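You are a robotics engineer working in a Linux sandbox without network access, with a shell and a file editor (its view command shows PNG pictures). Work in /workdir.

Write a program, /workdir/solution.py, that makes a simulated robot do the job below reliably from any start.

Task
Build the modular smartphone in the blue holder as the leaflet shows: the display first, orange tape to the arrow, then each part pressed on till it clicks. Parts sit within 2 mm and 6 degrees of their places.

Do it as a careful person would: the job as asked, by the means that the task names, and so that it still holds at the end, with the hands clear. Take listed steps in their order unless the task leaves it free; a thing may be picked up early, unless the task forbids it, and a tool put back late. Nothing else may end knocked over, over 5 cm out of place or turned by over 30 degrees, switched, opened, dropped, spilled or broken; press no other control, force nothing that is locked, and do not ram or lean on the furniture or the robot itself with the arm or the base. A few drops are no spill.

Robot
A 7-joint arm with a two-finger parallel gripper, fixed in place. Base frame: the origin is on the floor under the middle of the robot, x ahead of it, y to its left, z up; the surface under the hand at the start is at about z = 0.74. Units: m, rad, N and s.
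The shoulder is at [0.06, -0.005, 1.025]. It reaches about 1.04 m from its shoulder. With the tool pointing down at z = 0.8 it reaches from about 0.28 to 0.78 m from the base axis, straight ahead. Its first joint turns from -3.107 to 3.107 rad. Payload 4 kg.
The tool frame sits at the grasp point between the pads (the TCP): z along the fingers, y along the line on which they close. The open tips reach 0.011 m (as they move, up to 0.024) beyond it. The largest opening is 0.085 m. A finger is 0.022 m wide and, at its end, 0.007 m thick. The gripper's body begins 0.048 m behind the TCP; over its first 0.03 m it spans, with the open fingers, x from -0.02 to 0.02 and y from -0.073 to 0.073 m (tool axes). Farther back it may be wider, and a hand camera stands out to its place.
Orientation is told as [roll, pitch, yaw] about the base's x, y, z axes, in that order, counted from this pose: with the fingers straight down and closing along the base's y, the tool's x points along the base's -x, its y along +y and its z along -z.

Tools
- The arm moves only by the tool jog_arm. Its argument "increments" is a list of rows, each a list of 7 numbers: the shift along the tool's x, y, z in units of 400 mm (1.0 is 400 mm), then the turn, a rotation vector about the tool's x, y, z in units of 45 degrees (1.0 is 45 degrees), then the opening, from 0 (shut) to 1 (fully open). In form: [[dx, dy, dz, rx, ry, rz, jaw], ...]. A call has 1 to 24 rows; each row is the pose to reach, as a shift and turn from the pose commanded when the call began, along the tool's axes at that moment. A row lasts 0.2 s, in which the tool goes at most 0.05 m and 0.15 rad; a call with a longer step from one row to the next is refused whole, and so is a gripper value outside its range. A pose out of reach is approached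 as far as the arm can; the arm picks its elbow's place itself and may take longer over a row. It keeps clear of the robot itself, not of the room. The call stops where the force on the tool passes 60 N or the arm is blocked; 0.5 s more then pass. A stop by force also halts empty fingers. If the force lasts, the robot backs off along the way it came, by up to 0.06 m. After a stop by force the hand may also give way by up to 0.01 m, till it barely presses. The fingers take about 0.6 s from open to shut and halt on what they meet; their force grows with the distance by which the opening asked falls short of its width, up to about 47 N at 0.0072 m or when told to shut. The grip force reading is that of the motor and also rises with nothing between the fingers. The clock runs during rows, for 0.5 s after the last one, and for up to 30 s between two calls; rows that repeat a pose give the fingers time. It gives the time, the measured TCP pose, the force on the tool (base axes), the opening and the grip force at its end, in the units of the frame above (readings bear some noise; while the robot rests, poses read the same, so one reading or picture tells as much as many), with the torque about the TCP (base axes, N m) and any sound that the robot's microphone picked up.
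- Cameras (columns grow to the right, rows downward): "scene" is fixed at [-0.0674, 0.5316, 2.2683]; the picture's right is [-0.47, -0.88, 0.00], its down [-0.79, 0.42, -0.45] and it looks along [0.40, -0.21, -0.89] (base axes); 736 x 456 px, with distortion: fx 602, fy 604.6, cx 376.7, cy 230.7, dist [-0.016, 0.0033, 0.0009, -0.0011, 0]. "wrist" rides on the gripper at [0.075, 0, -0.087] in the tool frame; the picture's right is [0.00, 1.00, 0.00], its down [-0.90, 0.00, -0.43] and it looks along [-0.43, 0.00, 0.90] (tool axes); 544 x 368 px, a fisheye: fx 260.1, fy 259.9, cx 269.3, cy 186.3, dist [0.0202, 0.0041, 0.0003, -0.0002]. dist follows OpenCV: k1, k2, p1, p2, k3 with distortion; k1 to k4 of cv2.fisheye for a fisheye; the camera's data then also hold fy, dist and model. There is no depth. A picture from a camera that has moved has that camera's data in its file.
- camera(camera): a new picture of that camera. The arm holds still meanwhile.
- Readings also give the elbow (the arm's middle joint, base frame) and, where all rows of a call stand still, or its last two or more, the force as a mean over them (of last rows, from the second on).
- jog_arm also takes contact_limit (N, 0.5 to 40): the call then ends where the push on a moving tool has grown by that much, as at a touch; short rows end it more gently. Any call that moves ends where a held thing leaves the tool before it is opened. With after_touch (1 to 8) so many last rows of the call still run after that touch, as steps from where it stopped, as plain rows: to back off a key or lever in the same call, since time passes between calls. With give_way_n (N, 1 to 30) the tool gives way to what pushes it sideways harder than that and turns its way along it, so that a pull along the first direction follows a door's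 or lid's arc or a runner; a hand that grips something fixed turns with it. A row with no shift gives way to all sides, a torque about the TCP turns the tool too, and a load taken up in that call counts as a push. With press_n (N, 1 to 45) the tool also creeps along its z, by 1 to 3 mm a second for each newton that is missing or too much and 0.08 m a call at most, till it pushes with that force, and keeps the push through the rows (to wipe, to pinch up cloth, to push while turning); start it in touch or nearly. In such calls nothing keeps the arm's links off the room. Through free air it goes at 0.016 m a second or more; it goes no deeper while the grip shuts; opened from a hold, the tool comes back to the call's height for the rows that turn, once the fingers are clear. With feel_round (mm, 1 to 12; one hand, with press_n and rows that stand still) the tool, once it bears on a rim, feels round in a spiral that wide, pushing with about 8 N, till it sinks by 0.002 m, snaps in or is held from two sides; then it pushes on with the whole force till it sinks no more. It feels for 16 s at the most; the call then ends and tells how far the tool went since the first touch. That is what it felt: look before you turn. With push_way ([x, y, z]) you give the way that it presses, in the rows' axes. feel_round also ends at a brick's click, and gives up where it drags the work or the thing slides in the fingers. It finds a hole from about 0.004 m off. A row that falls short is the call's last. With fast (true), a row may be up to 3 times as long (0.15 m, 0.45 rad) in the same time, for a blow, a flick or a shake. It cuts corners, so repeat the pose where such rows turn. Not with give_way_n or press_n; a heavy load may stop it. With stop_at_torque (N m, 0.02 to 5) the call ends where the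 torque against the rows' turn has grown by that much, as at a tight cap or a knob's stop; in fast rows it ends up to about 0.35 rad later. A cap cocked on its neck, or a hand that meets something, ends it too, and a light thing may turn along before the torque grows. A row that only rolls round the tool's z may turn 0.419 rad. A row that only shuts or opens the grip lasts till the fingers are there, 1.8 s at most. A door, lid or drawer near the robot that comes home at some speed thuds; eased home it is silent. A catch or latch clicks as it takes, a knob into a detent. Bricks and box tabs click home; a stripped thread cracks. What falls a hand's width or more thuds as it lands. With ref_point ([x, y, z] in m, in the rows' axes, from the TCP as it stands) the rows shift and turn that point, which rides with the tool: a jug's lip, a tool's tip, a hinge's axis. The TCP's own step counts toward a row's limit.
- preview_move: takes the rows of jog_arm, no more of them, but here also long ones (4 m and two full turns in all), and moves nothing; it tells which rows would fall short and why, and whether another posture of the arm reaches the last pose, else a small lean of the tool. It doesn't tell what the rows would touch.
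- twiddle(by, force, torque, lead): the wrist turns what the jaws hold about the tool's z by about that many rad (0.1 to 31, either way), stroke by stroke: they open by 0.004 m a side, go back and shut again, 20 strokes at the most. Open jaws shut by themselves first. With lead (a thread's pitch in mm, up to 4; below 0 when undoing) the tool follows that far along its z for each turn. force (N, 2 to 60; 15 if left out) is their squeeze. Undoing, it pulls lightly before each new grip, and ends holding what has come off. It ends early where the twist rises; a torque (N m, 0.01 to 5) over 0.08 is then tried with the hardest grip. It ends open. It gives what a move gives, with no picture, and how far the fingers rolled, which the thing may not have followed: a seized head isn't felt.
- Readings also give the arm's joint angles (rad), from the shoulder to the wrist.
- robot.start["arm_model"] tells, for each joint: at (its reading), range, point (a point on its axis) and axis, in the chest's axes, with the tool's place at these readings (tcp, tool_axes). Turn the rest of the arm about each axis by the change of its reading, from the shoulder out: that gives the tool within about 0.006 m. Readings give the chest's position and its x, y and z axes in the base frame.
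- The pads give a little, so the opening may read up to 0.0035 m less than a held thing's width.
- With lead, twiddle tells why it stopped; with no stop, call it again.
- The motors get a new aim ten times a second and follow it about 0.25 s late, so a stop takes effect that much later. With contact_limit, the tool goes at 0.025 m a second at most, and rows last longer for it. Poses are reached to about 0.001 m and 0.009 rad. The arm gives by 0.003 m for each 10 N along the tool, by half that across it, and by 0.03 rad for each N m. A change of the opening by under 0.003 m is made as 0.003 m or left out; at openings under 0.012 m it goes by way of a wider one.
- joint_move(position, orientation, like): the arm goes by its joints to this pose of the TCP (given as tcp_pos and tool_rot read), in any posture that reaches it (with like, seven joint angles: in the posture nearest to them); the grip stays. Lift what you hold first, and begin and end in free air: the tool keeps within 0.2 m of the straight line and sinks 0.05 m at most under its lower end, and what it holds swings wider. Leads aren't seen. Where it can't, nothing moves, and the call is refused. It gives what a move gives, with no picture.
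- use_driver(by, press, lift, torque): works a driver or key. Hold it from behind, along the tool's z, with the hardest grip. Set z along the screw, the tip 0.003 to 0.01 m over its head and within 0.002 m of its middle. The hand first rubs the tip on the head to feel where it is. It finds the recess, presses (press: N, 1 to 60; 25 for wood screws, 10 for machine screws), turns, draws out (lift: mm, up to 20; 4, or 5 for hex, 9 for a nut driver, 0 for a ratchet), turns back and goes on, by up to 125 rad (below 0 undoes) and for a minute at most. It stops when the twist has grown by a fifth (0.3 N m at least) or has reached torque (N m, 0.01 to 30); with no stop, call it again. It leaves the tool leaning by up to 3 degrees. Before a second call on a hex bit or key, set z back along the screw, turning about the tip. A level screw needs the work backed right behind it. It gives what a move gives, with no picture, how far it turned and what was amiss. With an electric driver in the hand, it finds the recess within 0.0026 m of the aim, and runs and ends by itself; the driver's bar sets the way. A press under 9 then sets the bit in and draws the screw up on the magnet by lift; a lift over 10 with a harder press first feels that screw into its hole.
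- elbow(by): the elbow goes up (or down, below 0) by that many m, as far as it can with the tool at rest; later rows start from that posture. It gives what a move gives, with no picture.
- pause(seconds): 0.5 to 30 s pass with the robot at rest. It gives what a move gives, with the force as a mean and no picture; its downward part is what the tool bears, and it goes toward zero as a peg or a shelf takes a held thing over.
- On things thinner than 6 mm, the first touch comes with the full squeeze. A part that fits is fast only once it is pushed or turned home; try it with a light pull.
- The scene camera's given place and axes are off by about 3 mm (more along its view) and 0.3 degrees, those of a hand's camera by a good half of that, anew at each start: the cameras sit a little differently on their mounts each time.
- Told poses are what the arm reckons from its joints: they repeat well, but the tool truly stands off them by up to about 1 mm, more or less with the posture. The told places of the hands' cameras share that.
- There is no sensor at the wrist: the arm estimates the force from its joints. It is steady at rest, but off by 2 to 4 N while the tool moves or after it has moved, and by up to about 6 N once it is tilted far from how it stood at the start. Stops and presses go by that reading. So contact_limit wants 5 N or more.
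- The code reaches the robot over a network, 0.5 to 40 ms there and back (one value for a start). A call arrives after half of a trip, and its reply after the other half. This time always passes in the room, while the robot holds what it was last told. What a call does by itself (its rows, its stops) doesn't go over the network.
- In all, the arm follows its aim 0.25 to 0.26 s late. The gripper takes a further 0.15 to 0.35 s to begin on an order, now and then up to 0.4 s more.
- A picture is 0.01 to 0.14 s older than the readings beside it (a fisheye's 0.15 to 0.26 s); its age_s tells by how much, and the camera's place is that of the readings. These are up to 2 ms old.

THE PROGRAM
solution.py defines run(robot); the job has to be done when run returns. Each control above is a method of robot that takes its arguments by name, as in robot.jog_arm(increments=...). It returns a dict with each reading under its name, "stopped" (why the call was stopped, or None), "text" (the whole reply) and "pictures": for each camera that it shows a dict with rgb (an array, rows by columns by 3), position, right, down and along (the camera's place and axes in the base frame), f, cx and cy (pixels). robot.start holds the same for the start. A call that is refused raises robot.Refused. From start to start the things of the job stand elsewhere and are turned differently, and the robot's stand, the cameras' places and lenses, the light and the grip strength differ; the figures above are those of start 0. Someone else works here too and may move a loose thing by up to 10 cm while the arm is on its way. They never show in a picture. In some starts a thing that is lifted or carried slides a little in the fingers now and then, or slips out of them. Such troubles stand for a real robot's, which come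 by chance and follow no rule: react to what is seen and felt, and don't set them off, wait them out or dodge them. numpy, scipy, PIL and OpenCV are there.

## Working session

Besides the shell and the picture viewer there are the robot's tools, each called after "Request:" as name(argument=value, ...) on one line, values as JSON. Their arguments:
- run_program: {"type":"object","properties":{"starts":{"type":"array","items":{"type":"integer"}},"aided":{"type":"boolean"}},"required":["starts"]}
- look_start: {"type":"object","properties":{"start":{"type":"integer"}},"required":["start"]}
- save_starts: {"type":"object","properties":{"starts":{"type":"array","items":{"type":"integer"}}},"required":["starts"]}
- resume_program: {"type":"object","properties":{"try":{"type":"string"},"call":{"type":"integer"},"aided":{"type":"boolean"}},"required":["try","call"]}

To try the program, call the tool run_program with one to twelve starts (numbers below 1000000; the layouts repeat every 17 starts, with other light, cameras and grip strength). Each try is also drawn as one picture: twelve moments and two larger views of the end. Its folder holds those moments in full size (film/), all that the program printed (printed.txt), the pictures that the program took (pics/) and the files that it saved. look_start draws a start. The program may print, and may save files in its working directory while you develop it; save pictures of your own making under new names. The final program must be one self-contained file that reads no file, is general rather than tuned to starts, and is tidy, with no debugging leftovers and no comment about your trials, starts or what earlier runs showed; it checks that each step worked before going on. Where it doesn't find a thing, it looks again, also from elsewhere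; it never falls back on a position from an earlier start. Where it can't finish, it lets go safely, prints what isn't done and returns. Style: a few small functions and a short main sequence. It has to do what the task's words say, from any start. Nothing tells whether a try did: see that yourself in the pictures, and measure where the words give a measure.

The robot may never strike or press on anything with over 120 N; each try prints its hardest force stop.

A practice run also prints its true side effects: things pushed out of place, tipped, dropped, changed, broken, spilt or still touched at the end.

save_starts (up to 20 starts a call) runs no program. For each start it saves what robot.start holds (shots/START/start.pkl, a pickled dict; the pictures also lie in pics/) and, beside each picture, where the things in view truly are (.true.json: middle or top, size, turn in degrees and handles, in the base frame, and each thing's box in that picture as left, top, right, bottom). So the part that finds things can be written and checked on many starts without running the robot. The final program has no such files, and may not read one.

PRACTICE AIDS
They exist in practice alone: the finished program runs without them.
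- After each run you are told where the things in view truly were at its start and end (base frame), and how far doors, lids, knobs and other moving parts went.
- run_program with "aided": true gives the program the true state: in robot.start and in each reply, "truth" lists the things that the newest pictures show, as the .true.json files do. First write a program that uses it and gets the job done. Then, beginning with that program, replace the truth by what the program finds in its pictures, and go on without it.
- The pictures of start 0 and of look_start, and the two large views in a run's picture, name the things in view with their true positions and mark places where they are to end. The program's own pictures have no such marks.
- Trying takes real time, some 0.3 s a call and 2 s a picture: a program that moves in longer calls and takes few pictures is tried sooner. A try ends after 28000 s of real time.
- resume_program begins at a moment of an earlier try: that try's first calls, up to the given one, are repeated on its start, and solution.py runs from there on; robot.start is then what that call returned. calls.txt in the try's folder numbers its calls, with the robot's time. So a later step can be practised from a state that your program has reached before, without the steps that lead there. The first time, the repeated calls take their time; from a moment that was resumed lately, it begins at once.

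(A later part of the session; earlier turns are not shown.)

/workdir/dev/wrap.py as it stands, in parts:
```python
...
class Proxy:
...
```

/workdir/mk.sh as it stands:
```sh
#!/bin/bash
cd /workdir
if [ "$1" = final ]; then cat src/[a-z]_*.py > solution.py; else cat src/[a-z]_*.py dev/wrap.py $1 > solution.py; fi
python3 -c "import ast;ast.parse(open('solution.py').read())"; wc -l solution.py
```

Request:
run_program(starts=[189,190,191,192,193,194,195,196], aided=false)

```text
start 189: the program ran to its end; ended at 1396 s after 1095 calls; force stops 0; side effects: none; picture: runs/067_start189/film.png
truly, at the start (base frame, m): display module middle [0.556, 0.301, 0.753], turned -90.0 degrees; core frame middle [0.651, 0.301, 0.754], turned -90.0 degrees; speaker module middle [0.527, -0.106, 0.755], turned -90.0 degrees; charging port module middle [0.526, -0.158, 0.755], turned -90.0 degrees; vibration motor middle [0.526, -0.21, 0.755], turned -90.0 degrees; module bracket middle [0.701, -0.262, 0.754], turned -90.0 degrees; logic board middle [0.556, 0.187, 0.753], turned -90.0 degrees; processor shield middle [0.526, -0.262, 0.754], turned -90.0 degrees; radio shield middle [0.582, -0.106, 0.754], turned -90.0 degrees; sim holder middle [0.581, -0.158, 0.754], turned -90.0 degrees; wide camera middle [0.581, -0.21, 0.754], turned -90.0 degrees; zoom camera middle [0.581, -0.262, 0.754], turned -90.0 degrees; earpiece module middle [0.637, -0.106, 0.754], turned -90.0 degrees; slim battery middle [0.651, 0.187, 0.755], turned -90.0 degrees; charging coil middle [0.746, 0.186, 0.754], turned -90.0 degrees; teal back shell middle [0.746, 0.3, 0.755], turned -90.0 degrees
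truly, at the end (base frame, m): display module middle [0.685, 0.045, 0.757], turned -90.0 degrees; core frame middle [0.685, 0.045, 0.761], turned -90.0 degrees; teal back shell middle [0.685, 0.045, 0.766], turned -90.0 degrees; camera bezel middle [0.694, -0.01, 0.773], turned -89.0 degrees; lens ring middle [0.686, -0.01, 0.776], turned -1.0 degrees; lens ring middle [0.702, -0.01, 0.776], turned -44.0 degrees; module parts board middle [0.621, -0.184, 0.748], turned -90.0 degrees; phone leaflet middle [0.932, 0.109, 0.873], turned -91.0 degrees; housing parts board middle [0.651, 0.261, 0.749], turned -90.0 degrees; spares board middle [0.66, -0.425, 0.749], turned -90.0 degrees

start 190: the program ran to its end; ended at 2555 s after 1773 calls; force stops 0; side effects: none; picture: runs/067_start190/film.png
truly, at the start (base frame, m): display module middle [0.475, 0.335, 0.753], turned -87.0 degrees; core frame middle [0.569, 0.34, 0.754], turned -87.0 degrees; speaker module middle [0.48, -0.057, 0.755], turned -89.0 degrees; charging port module middle [0.48, -0.109, 0.755], turned -89.0 degrees; vibration motor middle [0.481, -0.161, 0.755], turned -89.0 degrees; module bracket middle [0.657, -0.21, 0.754], turned -89.0 degrees; logic board middle [0.481, 0.221, 0.753], turned -87.0 degrees; processor shield middle [0.482, -0.213, 0.754], turned -89.0 degrees; radio shield middle [0.535, -0.056, 0.754], turned -89.0 degrees; sim holder middle [0.535, -0.108, 0.754], turned -89.0 degrees; wide camera middle [0.536, -0.16, 0.754], turned -89.0 degrees; zoom camera middle [0.537, -0.212, 0.754], turned -89.0 degrees; earpiece module middle [0.59, -0.055, 0.754], turned -89.0 degrees; slim battery middle [0.576, 0.226, 0.755], turned -87.0 degrees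; charging coil middle [0.671, 0.232, 0.754], turned -87.0 degrees; teal back shell middle [0.664, 0.346, 0.755], turned -87.0 degrees
truly, at the end (base frame, m): display module middle [0.585, 0.095, 0.757], turned -90.0 degrees; core frame middle [0.585, 0.095, 0.761], turned -90.0 degrees; teal back shell middle [0.585, 0.095, 0.766], turned -90.0 degrees; camera bezel middle [0.594, 0.04, 0.773], turned -91.0 degrees; lens ring middle [0.586, 0.04, 0.776], turned 127.0 degrees; lens ring middle [0.602, 0.04, 0.776], turned 51.0 degrees; module parts board middle [0.576, -0.135, 0.748], turned -89.0 degrees; phone leaflet middle [0.838, 0.109, 0.873], turned -91.0 degrees; housing parts board middle [0.572, 0.3, 0.749], turned -87.0 degrees; spares board middle [0.56, -0.375, 0.749], turned -90.0 degrees

start 191: the program ran to its end; ended at 1369 s after 1135 calls; force stops 0; side effects: none; picture: runs/067_start191/film.png
truly, at the start (base frame, m): display module middle [0.508, 0.395, 0.753], turned -92.0 degrees; core frame middle [0.603, 0.392, 0.754], turned -92.0 degrees; speaker module middle [0.542, -0.007, 0.755], turned -88.0 degrees; charging port module middle [0.543, -0.059, 0.755], turned -88.0 degrees; module bracket middle [0.721, -0.158, 0.754], turned -88.0 degrees; logic board middle [0.505, 0.281, 0.753], turned -92.0 degrees; processor shield middle [0.546, -0.163, 0.754], turned -88.0 degrees; sim holder middle [0.598, -0.057, 0.754], turned -88.0 degrees; wide camera middle [0.599, -0.109, 0.754], turned -88.0 degrees; zoom camera middle [0.601, -0.161, 0.754], turned -88.0 degrees; earpiece module middle [0.652, -0.004, 0.754], turned -88.0 degrees; slim battery middle [0.6, 0.278, 0.755], turned -92.0 degrees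; charging coil middle [0.695, 0.275, 0.754], turned -92.0 degrees; teal back shell middle [0.698, 0.389, 0.755], turned -92.0 degrees; camera bezel middle [0.719, -0.08, 0.754], turned -88.0 degrees; lens ring middle [0.476, -0.191, 0.742], turned -1.0 degrees
truly, at the end (base frame, m): display module middle [0.635, 0.145, 0.757], turned -90.0 degrees; core frame middle [0.635, 0.145, 0.761], turned -90.0 degrees; teal back shell middle [0.635, 0.145, 0.766], turned -90.0 degrees; camera bezel middle [0.644, 0.09, 0.773], turned -90.0 degrees; lens ring middle [0.636, 0.09, 0.776], turned -2.0 degrees; lens ring middle [0.652, 0.09, 0.776], turned -138.0 degrees; module parts board middle [0.639, -0.082, 0.748], turned -88.0 degrees; phone leaflet middle [0.886, 0.185, 0.873], turned -92.0 degrees; housing parts board middle [0.602, 0.352, 0.749], turned -92.0 degrees; spares board middle [0.61, -0.325, 0.749], turned -90.0 degrees

start 192: the program ran to its end; ended at 1438 s after 1108 calls; force stops 0; side effects: none; picture: runs/067_start192/film.png
truly, at the start (base frame, m): display module middle [0.512, 0.296, 0.753], turned -91.0 degrees; core frame middle [0.607, 0.294, 0.754], turned -91.0 degrees; speaker module middle [0.47, -0.115, 0.755], turned -82.0 degrees; charging port module middle [0.478, -0.166, 0.755], turned -82.0 degrees; module bracket middle [0.666, -0.245, 0.754], turned -82.0 degrees; logic board middle [0.509, 0.182, 0.753], turned -91.0 degrees; processor shield middle [0.492, -0.269, 0.754], turned -82.0 degrees; sim holder middle [0.532, -0.159, 0.754], turned -82.0 degrees; wide camera middle [0.54, -0.21, 0.754], turned -82.0 degrees; earpiece module middle [0.579, -0.099, 0.754], turned -82.0 degrees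; slim battery middle [0.604, 0.18, 0.755], turned -91.0 degrees; charging coil middle [0.699, 0.177, 0.754], turned -91.0 degrees; teal back shell middle [0.702, 0.291, 0.755], turned -91.0 degrees; camera bezel middle [0.655, -0.167, 0.754], turned -82.0 degrees; lens ring middle [0.469, -0.01, 0.742], turned -174.0 degrees; cracked display middle [0.51, -0.485, 0.754], turned -90.0 degrees
truly, at the end (base frame, m): display module middle [0.635, 0.045, 0.757], turned -90.0 degrees; core frame middle [0.635, 0.045, 0.761], turned -90.0 degrees; teal back shell middle [0.635, 0.045, 0.766], turned -90.0 degrees; camera bezel middle [0.644, -0.01, 0.773], turned -90.0 degrees; lens ring middle [0.636, -0.01, 0.776], turned 177.0 degrees; lens ring middle [0.652, -0.01, 0.776], turned 46.0 degrees; module parts board middle [0.576, -0.179, 0.748], turned -82.0 degrees; phone leaflet middle [0.891, 0.056, 0.873], turned -91.0 degrees; housing parts board middle [0.606, 0.254, 0.749], turned -91.0 degrees; spares board middle [0.61, -0.425, 0.749], turned -90.0 degrees

start 193: the program ran to its end; ended at 2670 s after 1824 calls; force stops 0; side effects: none; picture: runs/067_start193/film.png
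truly, at the start (base frame, m): display module middle [0.534, 0.496, 0.753], turned -91.0 degrees; core frame middle [0.629, 0.494, 0.754], turned -91.0 degrees; speaker module middle [0.542, 0.113, 0.755], turned -89.0 degrees; charging port module middle [0.543, 0.061, 0.755], turned -89.0 degrees; module bracket middle [0.719, -0.041, 0.754], turned -89.0 degrees; logic board middle [0.532, 0.382, 0.753], turned -91.0 degrees; processor shield middle [0.544, -0.043, 0.754], turned -89.0 degrees; wide camera middle [0.598, 0.009, 0.754], turned -89.0 degrees; slim battery middle [0.627, 0.38, 0.755], turned -91.0 degrees; charging coil middle [0.722, 0.378, 0.754], turned -91.0 degrees; teal back shell middle [0.724, 0.492, 0.755], turned -91.0 degrees; camera bezel middle [0.718, 0.037, 0.754], turned -89.0 degrees
truly, at the end (base frame, m): display module middle [0.685, 0.245, 0.757], turned -90.0 degrees; core frame middle [0.685, 0.245, 0.761], turned -90.0 degrees; teal back shell middle [0.685, 0.245, 0.766], turned -90.0 degrees; camera bezel middle [0.694, 0.19, 0.773], turned -89.0 degrees; lens ring middle [0.702, 0.19, 0.776], turned -175.0 degrees; lens ring middle [0.686, 0.19, 0.776], turned 7.0 degrees; module parts board middle [0.638, 0.036, 0.748], turned -89.0 degrees; phone leaflet middle [0.908, 0.236, 0.873], turned -95.0 degrees; housing parts board middle [0.629, 0.454, 0.749], turned -91.0 degrees; spares board middle [0.66, -0.225, 0.749], turned -90.0 degrees

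start 194: the program ran to its end; ended at 1274 s after 1052 calls; force stops 0; side effects: none; picture: runs/067_start194/film.png
truly, at the start (base frame, m): display module middle [0.478, 0.381, 0.753], turned -88.0 degrees; core frame middle [0.573, 0.385, 0.754], turned -88.0 degrees; speaker module middle [0.487, -0.005, 0.755], turned -90.0 degrees; charging port module middle [0.487, -0.057, 0.755], turned -90.0 degrees; vibration motor middle [0.487, -0.109, 0.755], turned -90.0 degrees; module bracket middle [0.662, -0.161, 0.754], turned -90.0 degrees; logic board middle [0.483, 0.267, 0.753], turned -88.0 degrees; processor shield middle [0.487, -0.161, 0.754], turned -90.0 degrees; sim holder middle [0.542, -0.057, 0.754], turned -90.0 degrees; wide camera middle [0.542, -0.109, 0.754], turned -90.0 degrees; zoom camera middle [0.542, -0.161, 0.754], turned -90.0 degrees; earpiece module middle [0.597, -0.005, 0.754], turned -90.0 degrees; slim battery middle [0.578, 0.271, 0.755], turned -88.0 degrees; charging coil middle [0.673, 0.275, 0.754], turned -88.0 degrees; teal back shell middle [0.668, 0.389, 0.755], turned -88.0 degrees; camera bezel middle [0.662, -0.083, 0.754], turned -90.0 degrees
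truly, at the end (base frame, m): display module middle [0.585, 0.145, 0.757], turned -90.0 degrees; core frame middle [0.585, 0.145, 0.761], turned -90.0 degrees; teal back shell middle [0.585, 0.145, 0.766], turned -90.0 degrees; camera bezel middle [0.594, 0.09, 0.773], turned -89.0 degrees; lens ring middle [0.586, 0.09, 0.776], turned -1.0 degrees; lens ring middle [0.602, 0.09, 0.776], turned -45.0 degrees; module parts board middle [0.582, -0.083, 0.748], turned -90.0 degrees; phone leaflet middle [0.839, 0.145, 0.873], turned -90.0 degrees; housing parts board middle [0.575, 0.345, 0.749], turned -88.0 degrees; spares board middle [0.56, -0.325, 0.749], turned -90.0 degrees

start 195: the program ran to its end; ended at 1267 s after 1048 calls; force stops 0; side effects: none; picture: runs/067_start195/film.png
truly, at the start (base frame, m): display module middle [0.485, 0.348, 0.753], turned -92.0 degrees; core frame middle [0.58, 0.345, 0.754], turned -92.0 degrees; speaker module middle [0.453, -0.067, 0.755], turned -80.0 degrees; charging port module middle [0.462, -0.118, 0.755], turned -80.0 degrees; vibration motor middle [0.471, -0.17, 0.755], turned -80.0 degrees; module bracket middle [0.652, -0.19, 0.754], turned -80.0 degrees; logic board middle [0.482, 0.234, 0.753], turned -92.0 degrees; processor shield middle [0.48, -0.221, 0.754], turned -80.0 degrees; radio shield middle [0.507, -0.058, 0.754], turned -80.0 degrees; sim holder middle [0.516, -0.109, 0.754], turned -80.0 degrees; wide camera middle [0.525, -0.16, 0.754], turned -80.0 degrees; zoom camera middle [0.534, -0.211, 0.754], turned -80.0 degrees; earpiece module middle [0.561, -0.048, 0.754], turned -80.0 degrees; slim battery middle [0.577, 0.231, 0.755], turned -92.0 degrees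; charging coil middle [0.672, 0.229, 0.754], turned -92.0 degrees; teal back shell middle [0.675, 0.343, 0.755], turned -92.0 degrees
truly, at the end (base frame, m): display module middle [0.585, 0.095, 0.757], turned -90.0 degrees; core frame middle [0.585, 0.095, 0.761], turned -90.0 degrees; teal back shell middle [0.585, 0.095, 0.766], turned -90.0 degrees; camera bezel middle [0.594, 0.04, 0.773], turned -90.0 degrees; lens ring middle [0.586, 0.04, 0.776], turned -92.0 degrees; lens ring middle [0.602, 0.04, 0.776], turned 40.0 degrees; module parts board middle [0.56, -0.127, 0.748], turned -80.0 degrees; phone leaflet middle [0.842, 0.104, 0.873], turned -91.0 degrees; housing parts board middle [0.579, 0.305, 0.749], turned -92.0 degrees; spares board middle [0.56, -0.375, 0.749], turned -90.0 degrees

start 196: the program ran to its end; ended at 1553 s after 1170 calls; force stops 0; side effects: none; picture: runs/067_start196/film.png
truly, at the start (base frame, m): display module middle [0.535, 0.336, 0.753], turned -91.0 degrees; core frame middle [0.63, 0.335, 0.754], turned -91.0 degrees; speaker module middle [0.54, -0.041, 0.755], turned -83.0 degrees; charging port module middle [0.546, -0.093, 0.755], turned -83.0 degrees; vibration motor middle [0.552, -0.145, 0.755], turned -83.0 degrees; module bracket middle [0.732, -0.175, 0.754], turned -83.0 degrees; logic board middle [0.533, 0.222, 0.753], turned -91.0 degrees; processor shield middle [0.559, -0.196, 0.754], turned -83.0 degrees; radio shield middle [0.594, -0.035, 0.754], turned -83.0 degrees; sim holder middle [0.601, -0.086, 0.754], turned -83.0 degrees; wide camera middle [0.607, -0.138, 0.754], turned -83.0 degrees; zoom camera middle [0.613, -0.189, 0.754], turned -83.0 degrees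; earpiece module middle [0.649, -0.028, 0.754], turned -83.0 degrees; slim battery middle [0.628, 0.221, 0.755], turned -91.0 degrees; charging coil middle [0.723, 0.219, 0.754], turned -91.0 degrees; teal back shell middle [0.725, 0.333, 0.755], turned -91.0 degrees
truly, at the end (base frame, m): display module middle [0.685, 0.095, 0.757], turned -90.0 degrees; core frame middle [0.685, 0.095, 0.761], turned -90.0 degrees; teal back shell middle [0.685, 0.095, 0.766], turned -90.0 degrees; camera bezel middle [0.694, 0.04, 0.773], turned -90.0 degrees; lens ring middle [0.686, 0.04, 0.776], turned 4.0 degrees; lens ring middle [0.702, 0.04, 0.776], turned -4.0 degrees; module parts board middle [0.644, -0.107, 0.748], turned -83.0 degrees; phone leaflet middle [0.914, 0.141, 0.873], turned -86.0 degrees; housing parts board middle [0.629, 0.295, 0.749], turned -91.0 degrees; spares board middle [0.66, -0.375, 0.749], turned -90.0 degrees
```

```bash
cd /workdir && md5sum solution.py; cat runs/067_*/printed.txt | wc -c; for s in 189 190 191 192 193 194 195 196; do python3 dev/sheet_final.py 067_start$s; done | tr '\n' ';'; python3 - <<'E'
import cv2,numpy as np
ims=[cv2.resize(cv2.imread(f'/workdir/view/final_067_start{s}.png'),None,fx=.6,fy=.6,interpolation=cv2.INTER_AREA) for s in (190,193)]
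cv2.imwrite('/workdir/view/final_rest.png',np.vstack(ims))
E
```

```text
5886d12d560085925c6eb11b738687ab  solution.py
0
067_start189 23;067_start190 35;067_start191 25;067_start192 24;067_start193 36;067_start194 23;067_start195 22;067_start196 26;
```

View /workdir/view/final_rest.png

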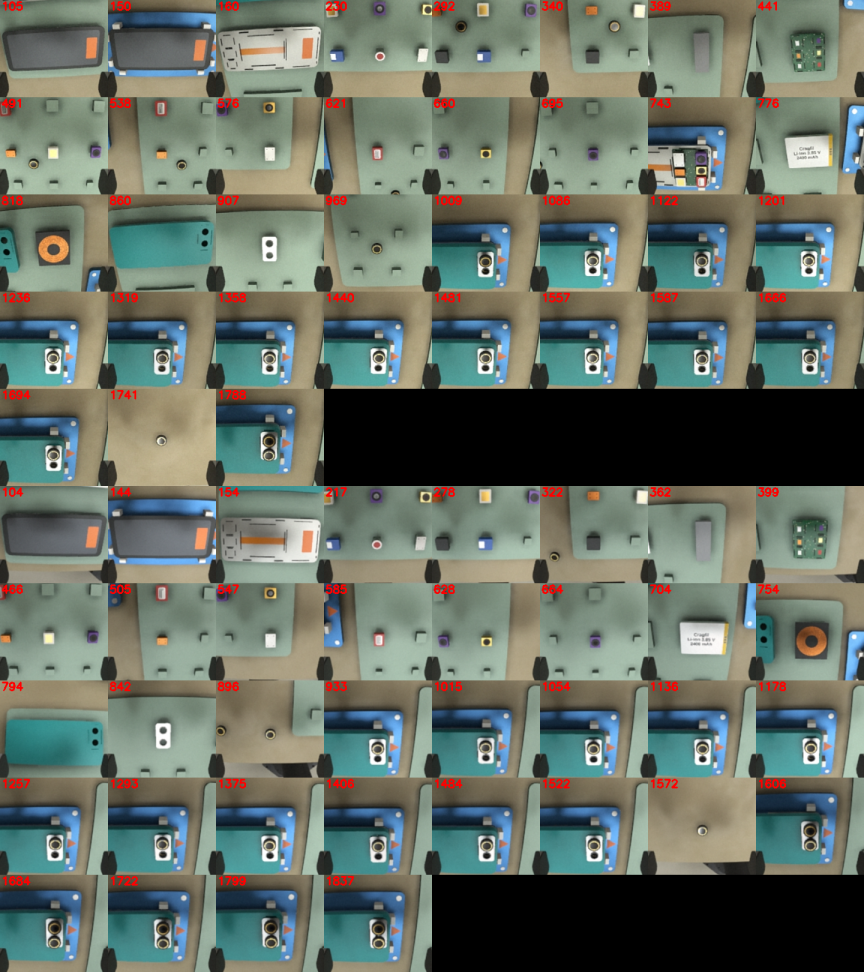

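Request:
run_program(starts=[197,198,199,200,201,202,203,204,205], aided=false)

```text
start 197: the program ran to its end; ended at 1399 s after 1096 calls; force stops 0; side effects: none; picture: runs/068_start197/film.png
truly, at the start (base frame, m): display module middle [0.565, 0.397, 0.753], turned -90.0 degrees; core frame middle [0.66, 0.397, 0.754], turned -90.0 degrees; speaker module middle [0.539, 0.031, 0.755], turned -90.0 degrees; charging port module middle [0.54, -0.021, 0.755], turned -90.0 degrees; vibration motor middle [0.54, -0.073, 0.755], turned -90.0 degrees; module bracket middle [0.716, -0.123, 0.754], turned -90.0 degrees; logic board middle [0.565, 0.283, 0.753], turned -90.0 degrees; processor shield middle [0.541, -0.125, 0.754], turned -90.0 degrees; sim holder middle [0.595, -0.02, 0.754], turned -90.0 degrees; wide camera middle [0.595, -0.072, 0.754], turned -90.0 degrees; zoom camera middle [0.596, -0.124, 0.754], turned -90.0 degrees; earpiece module middle [0.649, 0.032, 0.754], turned -90.0 degrees; slim battery middle [0.66, 0.283, 0.755], turned -90.0 degrees; charging coil middle [0.755, 0.283, 0.754], turned -90.0 degrees; teal back shell middle [0.755, 0.397, 0.755], turned -90.0 degrees; housing parts board middle [0.66, 0.357, 0.749], turned -90.0 degrees
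truly, at the end (base frame, m): display module middle [0.685, 0.145, 0.757], turned -90.0 degrees; core frame middle [0.685, 0.145, 0.761], turned -90.0 degrees; teal back shell middle [0.685, 0.145, 0.766], turned -90.0 degrees; camera bezel middle [0.694, 0.09, 0.773], turned -90.0 degrees; lens ring middle [0.686, 0.09, 0.776], turned -91.0 degrees; lens ring middle [0.702, 0.09, 0.776], turned 87.0 degrees; module parts board middle [0.635, -0.046, 0.748], turned -90.0 degrees; phone leaflet middle [0.933, 0.158, 0.873], turned -92.0 degrees; housing parts board middle [0.66, 0.357, 0.749], turned -90.0 degrees; spares board middle [0.66, -0.325, 0.749], turned -90.0 degrees

start 198: the program ran to its end; ended at 1468 s after 1230 calls; force stops 0; side effects: none; picture: runs/068_start198/film.png
truly, at the start (base frame, m): display module middle [0.42, 0.447, 0.753], turned -91.0 degrees; core frame middle [0.514, 0.445, 0.754], turned -91.0 degrees; speaker module middle [0.441, 0.05, 0.755], turned -90.0 degrees; charging port module middle [0.441, -0.002, 0.755], turned -90.0 degrees; vibration motor middle [0.442, -0.054, 0.755], turned -90.0 degrees; module bracket middle [0.617, -0.105, 0.754], turned -90.0 degrees; logic board middle [0.417, 0.333, 0.753], turned -91.0 degrees; processor shield middle [0.442, -0.106, 0.754], turned -90.0 degrees; sim holder middle [0.496, -0.002, 0.754], turned -90.0 degrees; wide camera middle [0.497, -0.054, 0.754], turned -90.0 degrees; zoom camera middle [0.497, -0.106, 0.754], turned -90.0 degrees; earpiece module middle [0.551, 0.051, 0.754], turned -90.0 degrees; slim battery middle [0.512, 0.331, 0.755], turned -91.0 degrees; charging coil middle [0.607, 0.328, 0.754], turned -91.0 degrees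; teal back shell middle [0.609, 0.442, 0.755], turned -91.0 degrees; camera bezel middle [0.617, -0.027, 0.754], turned -90.0 degrees
truly, at the end (base frame, m): display module middle [0.535, 0.195, 0.757], turned -90.0 degrees; core frame middle [0.535, 0.195, 0.761], turned -90.0 degrees; teal back shell middle [0.535, 0.195, 0.766], turned -90.0 degrees; camera bezel middle [0.544, 0.14, 0.773], turned -90.0 degrees; lens ring middle [0.536, 0.14, 0.776], turned 39.0 degrees; lens ring middle [0.552, 0.14, 0.776], turned 177.0 degrees; module parts board middle [0.537, -0.027, 0.748], turned -90.0 degrees; phone leaflet middle [0.791, 0.174, 0.873], turned -91.0 degrees; housing parts board middle [0.514, 0.405, 0.749], turned -91.0 degrees; spares board middle [0.51, -0.275, 0.749], turned -90.0 degrees

start 199: the program ran to its end; ended at 1253 s after 1011 calls; force stops 0; side effects: none; picture: runs/068_start199/film.png
truly, at the start (base frame, m): display module middle [0.556, 0.438, 0.753], turned -87.0 degrees; core frame middle [0.651, 0.443, 0.754], turned -87.0 degrees; speaker module middle [0.552, 0.079, 0.755], turned -101.0 degrees; charging port module middle [0.542, 0.028, 0.755], turned -101.0 degrees; vibration motor middle [0.532, -0.023, 0.755], turned -101.0 degrees; module bracket middle [0.694, -0.108, 0.754], turned -101.0 degrees; logic board middle [0.561, 0.324, 0.753], turned -87.0 degrees; processor shield middle [0.522, -0.074, 0.754], turned -101.0 degrees; radio shield middle [0.606, 0.068, 0.754], turned -101.0 degrees; sim holder middle [0.596, 0.017, 0.754], turned -101.0 degrees; wide camera middle [0.586, -0.034, 0.754], turned -101.0 degrees; zoom camera middle [0.576, -0.085, 0.754], turned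 -101.0 degrees; earpiece module middle [0.66, 0.058, 0.754], turned -101.0 degrees; slim battery middle [0.656, 0.329, 0.755], turned -87.0 degrees; charging coil middle [0.751, 0.333, 0.754], turned -87.0 degrees; teal back shell middle [0.746, 0.447, 0.755], turned -87.0 degrees
truly, at the end (base frame, m): display module middle [0.685, 0.195, 0.757], turned -90.0 degrees; core frame middle [0.685, 0.195, 0.761], turned -90.0 degrees; teal back shell middle [0.685, 0.195, 0.766], turned -90.0 degrees; camera bezel middle [0.694, 0.14, 0.773], turned -90.0 degrees; lens ring middle [0.702, 0.14, 0.776], turned -135.0 degrees; lens ring middle [0.686, 0.14, 0.776], turned 177.0 degrees; module parts board middle [0.63, -0.016, 0.748], turned -101.0 degrees; phone leaflet middle [0.939, 0.195, 0.873], turned -90.0 degrees; housing parts board middle [0.653, 0.403, 0.749], turned -87.0 degrees; spares board middle [0.66, -0.275, 0.749], turned -90.0 degrees

start 200: the program ran to its end; ended at 1906 s after 1378 calls; force stops 1, the hardest at 60 N; side effects: none; picture: runs/068_start200/film.png
truly, at the start (base frame, m): display module middle [0.473, 0.333, 0.753], turned -90.0 degrees; core frame middle [0.568, 0.333, 0.754], turned -90.0 degrees; speaker module middle [0.438, -0.037, 0.755], turned -87.0 degrees; charging port module middle [0.441, -0.089, 0.755], turned -87.0 degrees; vibration motor middle [0.443, -0.141, 0.755], turned -87.0 degrees; module bracket middle [0.62, -0.185, 0.754], turned -87.0 degrees; logic board middle [0.472, 0.219, 0.753], turned -90.0 degrees; processor shield middle [0.445, -0.193, 0.754], turned -87.0 degrees; radio shield middle [0.493, -0.035, 0.754], turned -87.0 degrees; sim holder middle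 [0.496, -0.087, 0.754], turned -87.0 degrees; wide camera middle [0.498, -0.139, 0.754], turned -87.0 degrees; zoom camera middle [0.5, -0.191, 0.754], turned -87.0 degrees; earpiece module middle [0.548, -0.032, 0.754], turned -87.0 degrees; slim battery middle [0.567, 0.219, 0.755], turned -90.0 degrees; charging coil middle [0.662, 0.218, 0.754], turned -90.0 degrees; teal back shell middle [0.663, 0.332, 0.755], turned -90.0 degrees
truly, at the end (base frame, m): display module middle [0.585, 0.095, 0.757], turned -90.0 degrees; core frame middle [0.585, 0.095, 0.761], turned -90.0 degrees; teal back shell middle [0.585, 0.095, 0.766], turned -90.0 degrees; camera bezel middle [0.594, 0.04, 0.773], turned -90.0 degrees; lens ring middle [0.602, 0.04, 0.776], turned 47.0 degrees; lens ring middle [0.586, 0.04, 0.776], turned -130.0 degrees; module parts board middle [0.536, -0.109, 0.748], turned -87.0 degrees; phone leaflet middle [0.831, 0.039, 0.873], turned -91.0 degrees; housing parts board middle [0.568, 0.294, 0.749], turned -90.0 degrees; spares board middle [0.56, -0.375, 0.749], turned -90.0 degrees

start 201: the program ran to its end; ended at 1389 s after 1098 calls; force stops 0; side effects: none; picture: runs/068_start201/film.png
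truly, at the start (base frame, m): display module middle [0.515, 0.447, 0.753], turned -90.0 degrees; core frame middle [0.61, 0.447, 0.754], turned -90.0 degrees; speaker module middle [0.539, 0.092, 0.755], turned -108.0 degrees; charging port module middle [0.523, 0.042, 0.755], turned -108.0 degrees; vibration motor middle [0.507, -0.007, 0.755], turned -108.0 degrees; module bracket middle [0.657, -0.111, 0.754], turned -108.0 degrees; logic board middle [0.515, 0.333, 0.753], turned -90.0 degrees; processor shield middle [0.491, -0.057, 0.754], turned -108.0 degrees; radio shield middle [0.592, 0.074, 0.754], turned -108.0 degrees; sim holder middle [0.575, 0.025, 0.754], turned -108.0 degrees; wide camera middle [0.559, -0.024, 0.754], turned -108.0 degrees; zoom camera middle [0.543, -0.074, 0.754], turned -108.0 degrees; earpiece module middle [0.644, 0.057, 0.754], turned -108.0 degrees; slim battery middle [0.61, 0.333, 0.755], turned -90.0 degrees; charging coil middle [0.705, 0.333, 0.754], turned -90.0 degrees; teal back shell middle [0.705, 0.447, 0.755], turned -90.0 degrees
truly, at the end (base frame, m): display module middle [0.635, 0.195, 0.757], turned -90.0 degrees; core frame middle [0.635, 0.195, 0.761], turned -90.0 degrees; teal back shell middle [0.635, 0.195, 0.766], turned -90.0 degrees; camera bezel middle [0.644, 0.14, 0.773], turned -90.0 degrees; lens ring middle [0.652, 0.14, 0.776], turned 136.0 degrees; lens ring middle [0.636, 0.14, 0.776], turned 42.0 degrees; module parts board middle [0.605, -0.012, 0.748], turned -108.0 degrees; phone leaflet middle [0.883, 0.175, 0.873], turned -89.0 degrees; housing parts board middle [0.61, 0.407, 0.749], turned -90.0 degrees; spares board middle [0.61, -0.275, 0.749], turned -90.0 degrees

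start 202: the program ran to its end; ended at 1710 s after 1281 calls; force stops 0; side effects: none; picture: runs/068_start202/film.png
truly, at the start (base frame, m): display module middle [0.414, 0.297, 0.753], turned -91.0 degrees; core frame middle [0.509, 0.295, 0.754], turned -91.0 degrees; speaker module middle [0.382, -0.085, 0.755], turned -94.0 degrees; charging port module middle [0.379, -0.136, 0.755], turned -94.0 degrees; vibration motor middle [0.375, -0.188, 0.755], turned -94.0 degrees; module bracket middle [0.546, -0.252, 0.754], turned -94.0 degrees; logic board middle [0.412, 0.183, 0.753], turned -91.0 degrees; processor shield middle [0.372, -0.24, 0.754], turned -94.0 degrees; radio shield middle [0.437, -0.088, 0.754], turned -94.0 degrees; sim holder middle [0.434, -0.14, 0.754], turned -94.0 degrees; wide camera middle [0.43, -0.192, 0.754], turned -94.0 degrees; zoom camera middle [0.427, -0.244, 0.754], turned -94.0 degrees; earpiece module middle [0.492, -0.092, 0.754], turned -94.0 degrees; slim battery middle [0.507, 0.181, 0.755], turned -91.0 degrees; charging coil middle [0.602, 0.18, 0.754], turned -91.0 degrees; teal back shell middle [0.604, 0.294, 0.755], turned -91.0 degrees
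truly, at the end (base frame, m): display module middle [0.535, 0.045, 0.757], turned -90.0 degrees; core frame middle [0.535, 0.045, 0.761], turned -90.0 degrees; teal back shell middle [0.535, 0.045, 0.766], turned -90.0 degrees; camera bezel middle [0.544, -0.01, 0.773], turned -90.0 degrees; lens ring middle [0.536, -0.01, 0.776], turned 86.0 degrees; lens ring middle [0.552, -0.01, 0.776], turned -1.0 degrees; module parts board middle [0.472, -0.168, 0.748], turned -94.0 degrees; phone leaflet middle [0.789, 0.045, 0.873], turned -90.0 degrees; housing parts board middle [0.508, 0.255, 0.749], turned -91.0 degrees; spares board middle [0.51, -0.425, 0.749], turned -90.0 degrees

start 203: the program ran to its end; ended at 2285 s after 1622 calls; force stops 0; side effects: none; picture: runs/068_start203/film.png
truly, at the start (base frame, m): display module middle [0.465, 0.447, 0.753], turned -90.0 degrees; core frame middle [0.56, 0.447, 0.754], turned -90.0 degrees; speaker module middle [0.474, 0.07, 0.755], turned -86.0 degrees; charging port module middle [0.477, 0.019, 0.755], turned -86.0 degrees; vibration motor middle [0.481, -0.033, 0.755], turned -86.0 degrees; module bracket middle [0.659, -0.074, 0.754], turned -86.0 degrees; logic board middle [0.465, 0.333, 0.753], turned -90.0 degrees; processor shield middle [0.484, -0.085, 0.754], turned -86.0 degrees; radio shield middle [0.529, 0.074, 0.754], turned -86.0 degrees; sim holder middle [0.532, 0.022, 0.754], turned -86.0 degrees; wide camera middle [0.536, -0.03, 0.754], turned -86.0 degrees; zoom camera middle [0.539, -0.082, 0.754], turned -86.0 degrees; earpiece module middle [0.584, 0.078, 0.754], turned -86.0 degrees; slim battery middle [0.56, 0.333, 0.755], turned -90.0 degrees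; charging coil middle [0.655, 0.333, 0.754], turned -90.0 degrees; teal back shell middle [0.655, 0.447, 0.755], turned -90.0 degrees
truly, at the end (base frame, m): display module middle [0.585, 0.195, 0.757], turned -90.0 degrees; core frame middle [0.585, 0.195, 0.761], turned -90.0 degrees; teal back shell middle [0.585, 0.195, 0.766], turned -90.0 degrees; camera bezel middle [0.594, 0.14, 0.773], turned -90.0 degrees; lens ring middle [0.602, 0.14, 0.776], turned -135.0 degrees; lens ring middle [0.586, 0.14, 0.776], turned -39.0 degrees; module parts board middle [0.574, -0.001, 0.748], turned -86.0 degrees; phone leaflet middle [0.823, 0.216, 0.873], turned -90.0 degrees; housing parts board middle [0.56, 0.407, 0.749], turned -90.0 degrees; spares board middle [0.56, -0.275, 0.749], turned -90.0 degrees

start 204: the program ran to its end; ended at 6897 s after 4350 calls; force stops 1, the hardest at 60 N; side effects: none; picture: runs/068_start204/film.png
truly, at the start (base frame, m): display module middle [0.536, 0.43, 0.753], turned -88.0 degrees; core frame middle [0.631, 0.434, 0.754], turned -88.0 degrees; speaker module middle [0.6, 0.082, 0.755], turned -90.0 degrees; charging port module middle [0.6, 0.03, 0.755], turned -90.0 degrees; vibration motor middle [0.601, -0.022, 0.755], turned -90.0 degrees; module bracket middle [0.776, -0.072, 0.754], turned -90.0 degrees; logic board middle [0.541, 0.316, 0.753], turned -88.0 degrees; processor shield middle [0.601, -0.074, 0.754], turned -90.0 degrees; sim holder middle [0.655, 0.031, 0.754], turned -90.0 degrees; wide camera middle [0.656, -0.021, 0.754], turned -90.0 degrees; zoom camera middle [0.656, -0.074, 0.754], turned -90.0 degrees; earpiece module middle [0.71, 0.083, 0.754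], turned -90.0 degrees; slim battery middle [0.636, 0.32, 0.755], turned -88.0 degrees; charging coil middle [0.731, 0.324, 0.754], turned -88.0 degrees; teal back shell middle [0.726, 0.437, 0.755], turned -88.0 degrees; camera bezel middle [0.776, 0.005, 0.754], turned -90.0 degrees
truly, at the end (base frame, m): display module middle [0.685, 0.195, 0.757], turned -90.0 degrees; core frame middle [0.686, 0.197, 0.763], turned -110.0 degrees; teal back shell middle [0.686, 0.197, 0.769], turned -110.0 degrees; camera bezel middle [0.676, 0.143, 0.775], turned -110.0 degrees; lens ring middle [0.683, 0.14, 0.778], turned -51.0 degrees; lens ring middle [0.668, 0.145, 0.778], turned 74.0 degrees; module parts board middle [0.696, 0.004, 0.748], turned -90.0 degrees; phone leaflet middle [0.938, 0.194, 0.873], turned -90.0 degrees; housing parts board middle [0.633, 0.394, 0.749], turned -88.0 degrees; spares board middle [0.66, -0.275, 0.749], turned -90.0 degrees
Stopped: the second lens ring could not be fitted. Not fitted: second lens ring

start 205: the program ran to its end; ended at 2456 s after 1776 calls; force stops 1, the hardest at 60 N; side effects: none; picture: runs/068_start205/film.png
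truly, at the start (base frame, m): display module middle [0.468, 0.382, 0.753], turned -89.0 degrees; core frame middle [0.563, 0.383, 0.754], turned -89.0 degrees; speaker module middle [0.458, 0.006, 0.755], turned -82.0 degrees; charging port module middle [0.465, -0.046, 0.755], turned -82.0 degrees; vibration motor middle [0.472, -0.097, 0.755], turned -82.0 degrees; module bracket middle [0.653, -0.124, 0.754], turned -82.0 degrees; logic board middle [0.47, 0.268, 0.753], turned -89.0 degrees; processor shield middle [0.48, -0.149, 0.754], turned -82.0 degrees; radio shield middle [0.512, 0.013, 0.754], turned -82.0 degrees; sim holder middle [0.52, -0.038, 0.754], turned -82.0 degrees; wide camera middle [0.527, -0.09, 0.754], turned -82.0 degrees; zoom camera middle [0.534, -0.141, 0.754], turned -82.0 degrees; earpiece module middle [0.567, 0.021, 0.754], turned -82.0 degrees; slim battery middle [0.565, 0.269, 0.755], turned -89.0 degrees; charging coil middle [0.66, 0.271, 0.754], turned -89.0 degrees; teal back shell middle [0.658, 0.385, 0.755], turned -89.0 degrees
truly, at the end (base frame, m): display module middle [0.585, 0.145, 0.757], turned -90.0 degrees; core frame middle [0.585, 0.145, 0.761], turned -90.0 degrees; teal back shell middle [0.585, 0.145, 0.766], turned -90.0 degrees; camera bezel middle [0.594, 0.09, 0.773], turned -90.0 degrees; lens ring middle [0.586, 0.09, 0.776], turned 139.0 degrees; lens ring middle [0.602, 0.09, 0.776], turned -136.0 degrees; module parts board middle [0.563, -0.058, 0.748], turned -82.0 degrees; phone leaflet middle [0.836, 0.205, 0.873], turned -87.0 degrees; housing parts board middle [0.563, 0.343, 0.749], turned -89.0 degrees; spares board middle [0.56, -0.325, 0.749], turned -90.0 degrees
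```

```bash
cd /workdir; for s in 197 198 199 200 201 202 203 204 205; do python3 dev/sheet_final.py 068_start$s; done | tr '\n' ';'; python3 - <<'E'
import cv2,numpy as np
im=cv2.imread('/workdir/view/final_068_start204.png'); print(im.shape)
cv2.imwrite('/workdir/view/final_rest.png',cv2.resize(im[:162*10],None,fx=.75,fy=.75,interpolation=cv2.INTER_AREA))
E
```

```text
068_start197 23;068_start198 36;068_start199 23;068_start200 30;068_start201 30;068_start202 38;068_start203 33;068_start204 93;068_start205 42;(1944, 1440, 3)
```

View /workdir/view/final_rest.png

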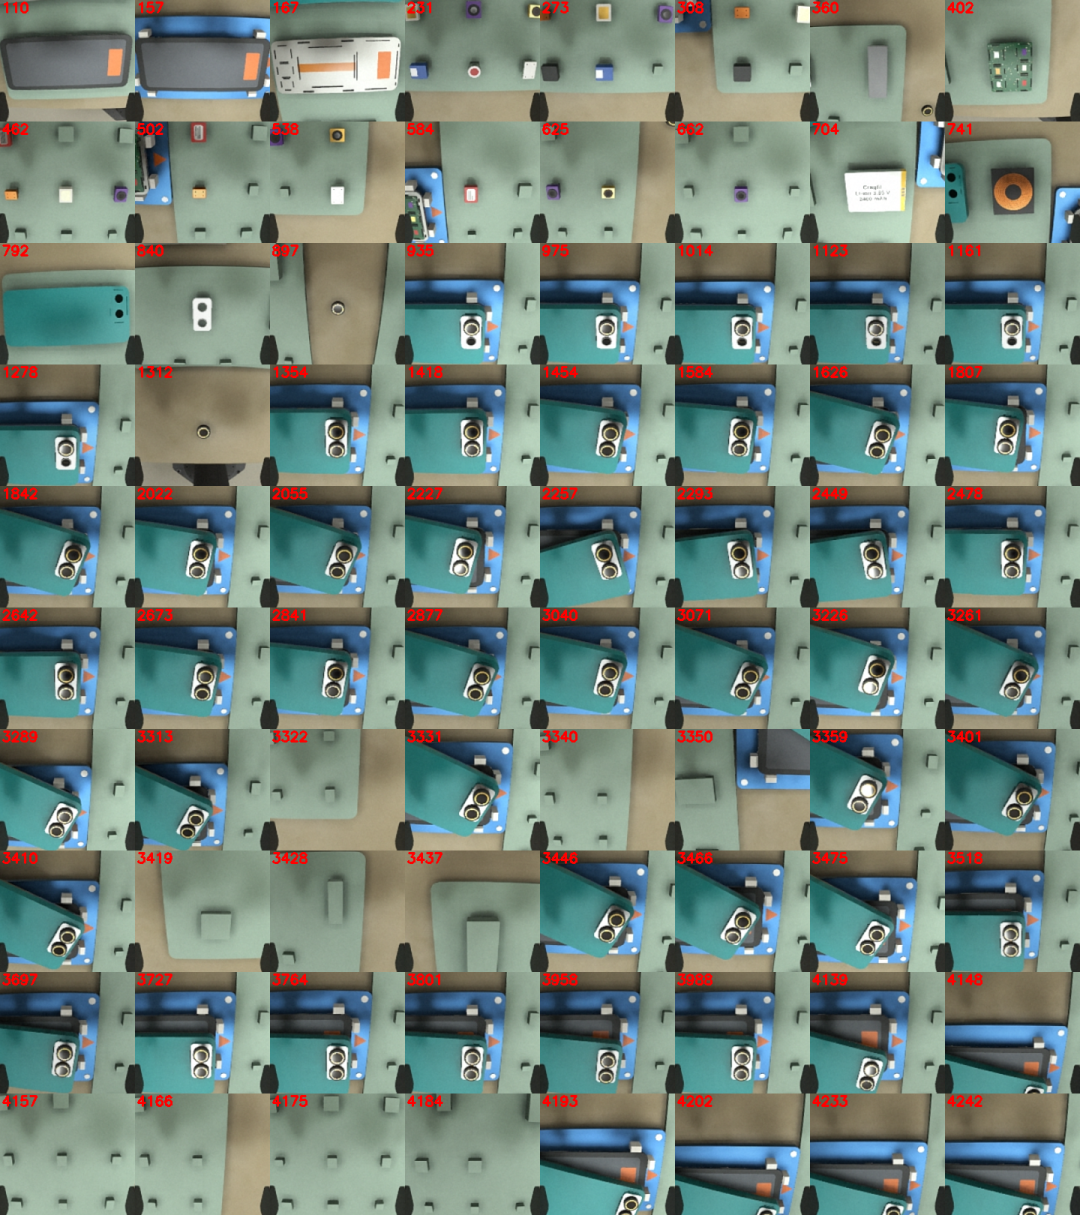

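```bash
cd /workdir && for d in runs/067_* runs/068_*; do echo -n "$(basename $d) $(stat -c %y $d/film.png | cut -c12-16) | "; done; echo; uptime; ps aux --sort=-%cpu | head -4 | cut -c1-150; awk '$1>=915 && $1<=1000 {printf "%s:%s%s ", $1,$2,($4=="jog_arm"?"":substr($4,1,1))}' runs/068_start204/calls.txt; echo; awk '$1>=1325 && $1<=1420 {printf "%s:%s%s ", $1,$2,($4=="jog_arm"?"":substr($4,1,1))}' runs/068_start204/calls.txt; echo; grep -h " pop" runs/0[456]*/trace.txt | cut -c1-130 | tail -14; grep -l " pop" runs/0[456]*/trace.txt | tr '\n' ' '; cat > /tmp/cap.py <<'E'
_call=Proxy.__getattr__
def _ga(s,name):
    if ST['n']>1550: raise RuntimeError('cap')
    return _call(s,name)
Proxy.__getattr__=_ga
E
./mk.sh /tmp/cap.py
```

```text
067_start189 00:00 | 067_start190 00:00 | 067_start191 00:00 | 067_start192 00:00 | 067_start193 00:00 | 067_start194 00:00 | 067_start195 00:00 | 067_start196 00:00 | 068_start197 00:00 | 068_start198 00:00 | 068_start199 00:00 | 068_start200 00:00 | 068_start201 00:00 | 068_start202 00:00 | 068_start203 00:00 | 068_start204 00:00 | 068_start205 00:00 | 
 06:08:13 up 1 day,  5:45,  0 users,  load average: 0.15, 0.15, 0.09
USER       PID %CPU %MEM    VSZ   RSS TTY      STAT START   TIME COMMAND
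agent    16625  4.7  0.0   5764  3084 ?        S    06:08   0:00 bash /dev/fd/3
root         1  0.4  0.3  66744 14820 ?        S<Ll Dec28   7:33 /process_api --firecracker-init --addr 0.0.0.0:2024 --max-ws-buffer-size 32768 --bloc
915:1143.0 916:1144.0p 917:1144.1c 918:1146.8 919:1147.7 920:1148.5 921:1149.2 922:1149.9 923:1150.6 924:1151.4 925:1152.1 926:1154.0 927:1154.8 928:1155.5 929:1156.2 930:1157.8 931:1158.7 932:1159.8 933:1160.7 934:1161.5 935:1162.2 936:1162.9 937:1163.7 938:1164.6 939:1165.5 940:1166.5 941:1167.4 942:1168.3 943:1169.2 944:1170.8 945:1172.3 946:1173.4 947:1175.3 948:1176.3p 949:1176.3c 950:1178.1 951:1179.2p 952:1179.2c 953:1180.5 954:1181.6p 955:1181.6c 956:1184.4 957:1185.3 958:1186.0 959:1186.8 960:1187.7 961:1188.6 962:1189.6 963:1190.5 964:1191.4 965:1192.4 966:1193.3 967:1194.8 968:1195.8 969:1196.7 970:1197.6 971:1198.5 972:1199.5 973:1200.4 974:1201.3 975:1202.3 976:1203.2 977:1204.1 978:1205.0 979:1208.0 980:1210.9 981:1213.8 982:1216.8 983:1219.7 984:1222.6 985:1225.6 986:1228.5 987:1231.4 988:1234.4 989:1237.3 990:1240.2 991:1243.2 992:1246.1 993:1249.0 994:1252.0 995:1254.9 996:1257.8 997:1260.8 998:1263.7 999:1266.6 1000:1269.5 
1325:1761.3 1326:1764.3 1327:1767.2 1328:1770.1 1329:1773.1 1330:1776.0 1331:1777.5 1332:1778.5 1333:1779.4 1334:1780.3 1335:1781.2 1336:1782.2 1337:1783.1 1338:1784.0 1339:1785.0 1340:1785.9 1341:1787.4 1342:1788.3 1343:1790.1 1344:1791.2p 1345:1791.2c 1346:1793.1 1347:1794.1p 1348:1794.2c 1349:1795.6 1350:1796.6p 1351:1796.6c 1352:1799.2 1353:1800.1 1354:1800.8 1355:1801.5 1356:1802.3 1357:1803.0 1358:1803.8 1359:1804.5 1360:1805.2 1361:1807.1 1362:1807.9 1363:1808.6 1364:1810.3 1365:1811.3 1366:1812.4 1367:1813.3 1368:1814.0 1369:1814.8 1370:1815.7 1371:1816.6 1372:1817.6 1373:1818.5 1374:1819.4 1375:1820.4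 1376:1821.9 1377:1823.4 1378:1824.6 1379:1825.9 1380:1827.0p 1381:1827.0c 1382:1828.9 1383:1830.0p 1384:1830.0c 1385:1831.5 1386:1832.5p 1387:1832.6c 1388:1835.2 1389:1836.2 1390:1836.9 1391:1837.6 1392:1838.6 1393:1839.5 1394:1840.4 1395:1841.3 1396:1842.3 1397:1843.2 1398:1844.7 1399:1845.7 1400:1846.6 1401:1847.5 1402:1848.5 1403:1849.4 1404:1850.3 1405:1851.2 1406:1852.2 1407:1853.1 1408:1854.0 1409:1857.0 1410:1859.9 1411:1862.8 1412:1865.8 1413:1868.7 1414:1871.6 1415:1874.5 1416:1877.5 1417:1879.6 1418:1880.6 1419:1882.3 1420:1883.2 
     #84  t=1277  pop [703.6 -10.  797.5] [23.9, -0.6, 12.1]
     #547 install/put_in/press t=678  pop [600.7  65.1 788.3] [-0.1, -1.9, 2.6]
     #727 install/put_in/press t=879  pop [585.9 153.3 785. ] [0.1, 0.0, 0.7]
     #756 install/press_home/press t=913  pop [585.  154.7 792.3] [-0.3, 1.3, 4.1]
     #609 install/put_in/press t=743  pop [599.4  65.3 788.1] [1.4, 1.6, 4.6]
     #738 install/put_in/press t=872  pop [685.2 155.  785.4] [0.6, 2.0, 2.4]
     #504 install/inspect t=806  pop [639.6 142.3 838.7] [2.5, 30.2, 20.6]
     #464 put_in/press_home/press t=594  pop [584.9  52.3 787.5] [-2.0, -1.6, 2.7]
     #1125 install/put_in/release t=1466  pop [568.7 139.9 787.9] [1.5, 0.2, 0.2]
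     #891 install/put_in/press t=1142  pop [701.3 164.7 788.6] [-2.4, -0.4, 3.4]
     #432 install/press_home/press t=540  pop [535.    2.5 787.2] [1.6, -0.1, 2.2]
     #545 install/put_in/press t=678  pop [601.  115.6 788.4] [0.1, 1.3, 1.9]
     #729 install/put_in/press t=914  pop [585.3 105.7 785.3] [0.8, 1.4, 3.8]
     #466 install/carry t=574  pop [425.2 182.4 775.2] [0.9, 1.3, -0.2]
runs/040_start53/trace.txt runs/046_start54/trace.txt runs/050_start58/trace.txt runs/050_start59/trace.txt runs/050_start61/trace.txt runs/051_start72/trace.txt runs/052_start71/trace.txt runs/054_start84/trace.txt runs/055_start80/trace.txt runs/056_start100/trace.txt runs/060_start126/trace.txt runs/060_start127/trace.txt runs/062_start126/trace.txt 1547 solution.py
```

Request:
run_program(starts=[204], aided=true)

```text
start 204: the program ran to its end; ended at 1350 s after 1083 calls; force stops 0; side effects: none; picture: runs/069_start204/film.png
truly, at the start (base frame, m): display module middle [0.536, 0.43, 0.753], turned -88.0 degrees; core frame middle [0.631, 0.434, 0.754], turned -88.0 degrees; speaker module middle [0.6, 0.082, 0.755], turned -90.0 degrees; charging port module middle [0.6, 0.03, 0.755], turned -90.0 degrees; vibration motor middle [0.601, -0.022, 0.755], turned -90.0 degrees; module bracket middle [0.776, -0.072, 0.754], turned -90.0 degrees; logic board middle [0.541, 0.316, 0.753], turned -88.0 degrees; processor shield middle [0.601, -0.074, 0.754], turned -90.0 degrees; sim holder middle [0.655, 0.031, 0.754], turned -90.0 degrees; wide camera middle [0.656, -0.021, 0.754], turned -90.0 degrees; zoom camera middle [0.656, -0.074, 0.754], turned -90.0 degrees; earpiece module middle [0.71, 0.083, 0.754], turned -90.0 degrees;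 slim battery middle [0.636, 0.32, 0.755], turned -88.0 degrees; charging coil middle [0.731, 0.324, 0.754], turned -88.0 degrees; teal back shell middle [0.726, 0.437, 0.755], turned -88.0 degrees; camera bezel middle [0.776, 0.005, 0.754], turned -90.0 degrees
truly, at the end (base frame, m): display module middle [0.685, 0.195, 0.757], turned -90.0 degrees; core frame middle [0.685, 0.195, 0.761], turned -90.0 degrees; teal back shell middle [0.685, 0.195, 0.766], turned -90.0 degrees; camera bezel middle [0.694, 0.14, 0.773], turned -91.0 degrees; lens ring middle [0.702, 0.14, 0.776], turned 0.0 degrees; lens ring middle [0.686, 0.14, 0.776], turned -5.0 degrees; module parts board middle [0.696, 0.004, 0.748], turned -90.0 degrees; phone leaflet middle [0.938, 0.194, 0.873], turned -90.0 degrees; housing parts board middle [0.633, 0.394, 0.749], turned -88.0 degrees; spares board middle [0.66, -0.275, 0.749], turned -90.0 degrees
calls 1083 snaps 19 pops 1 last second lens ring real 1337 cpu 133
```

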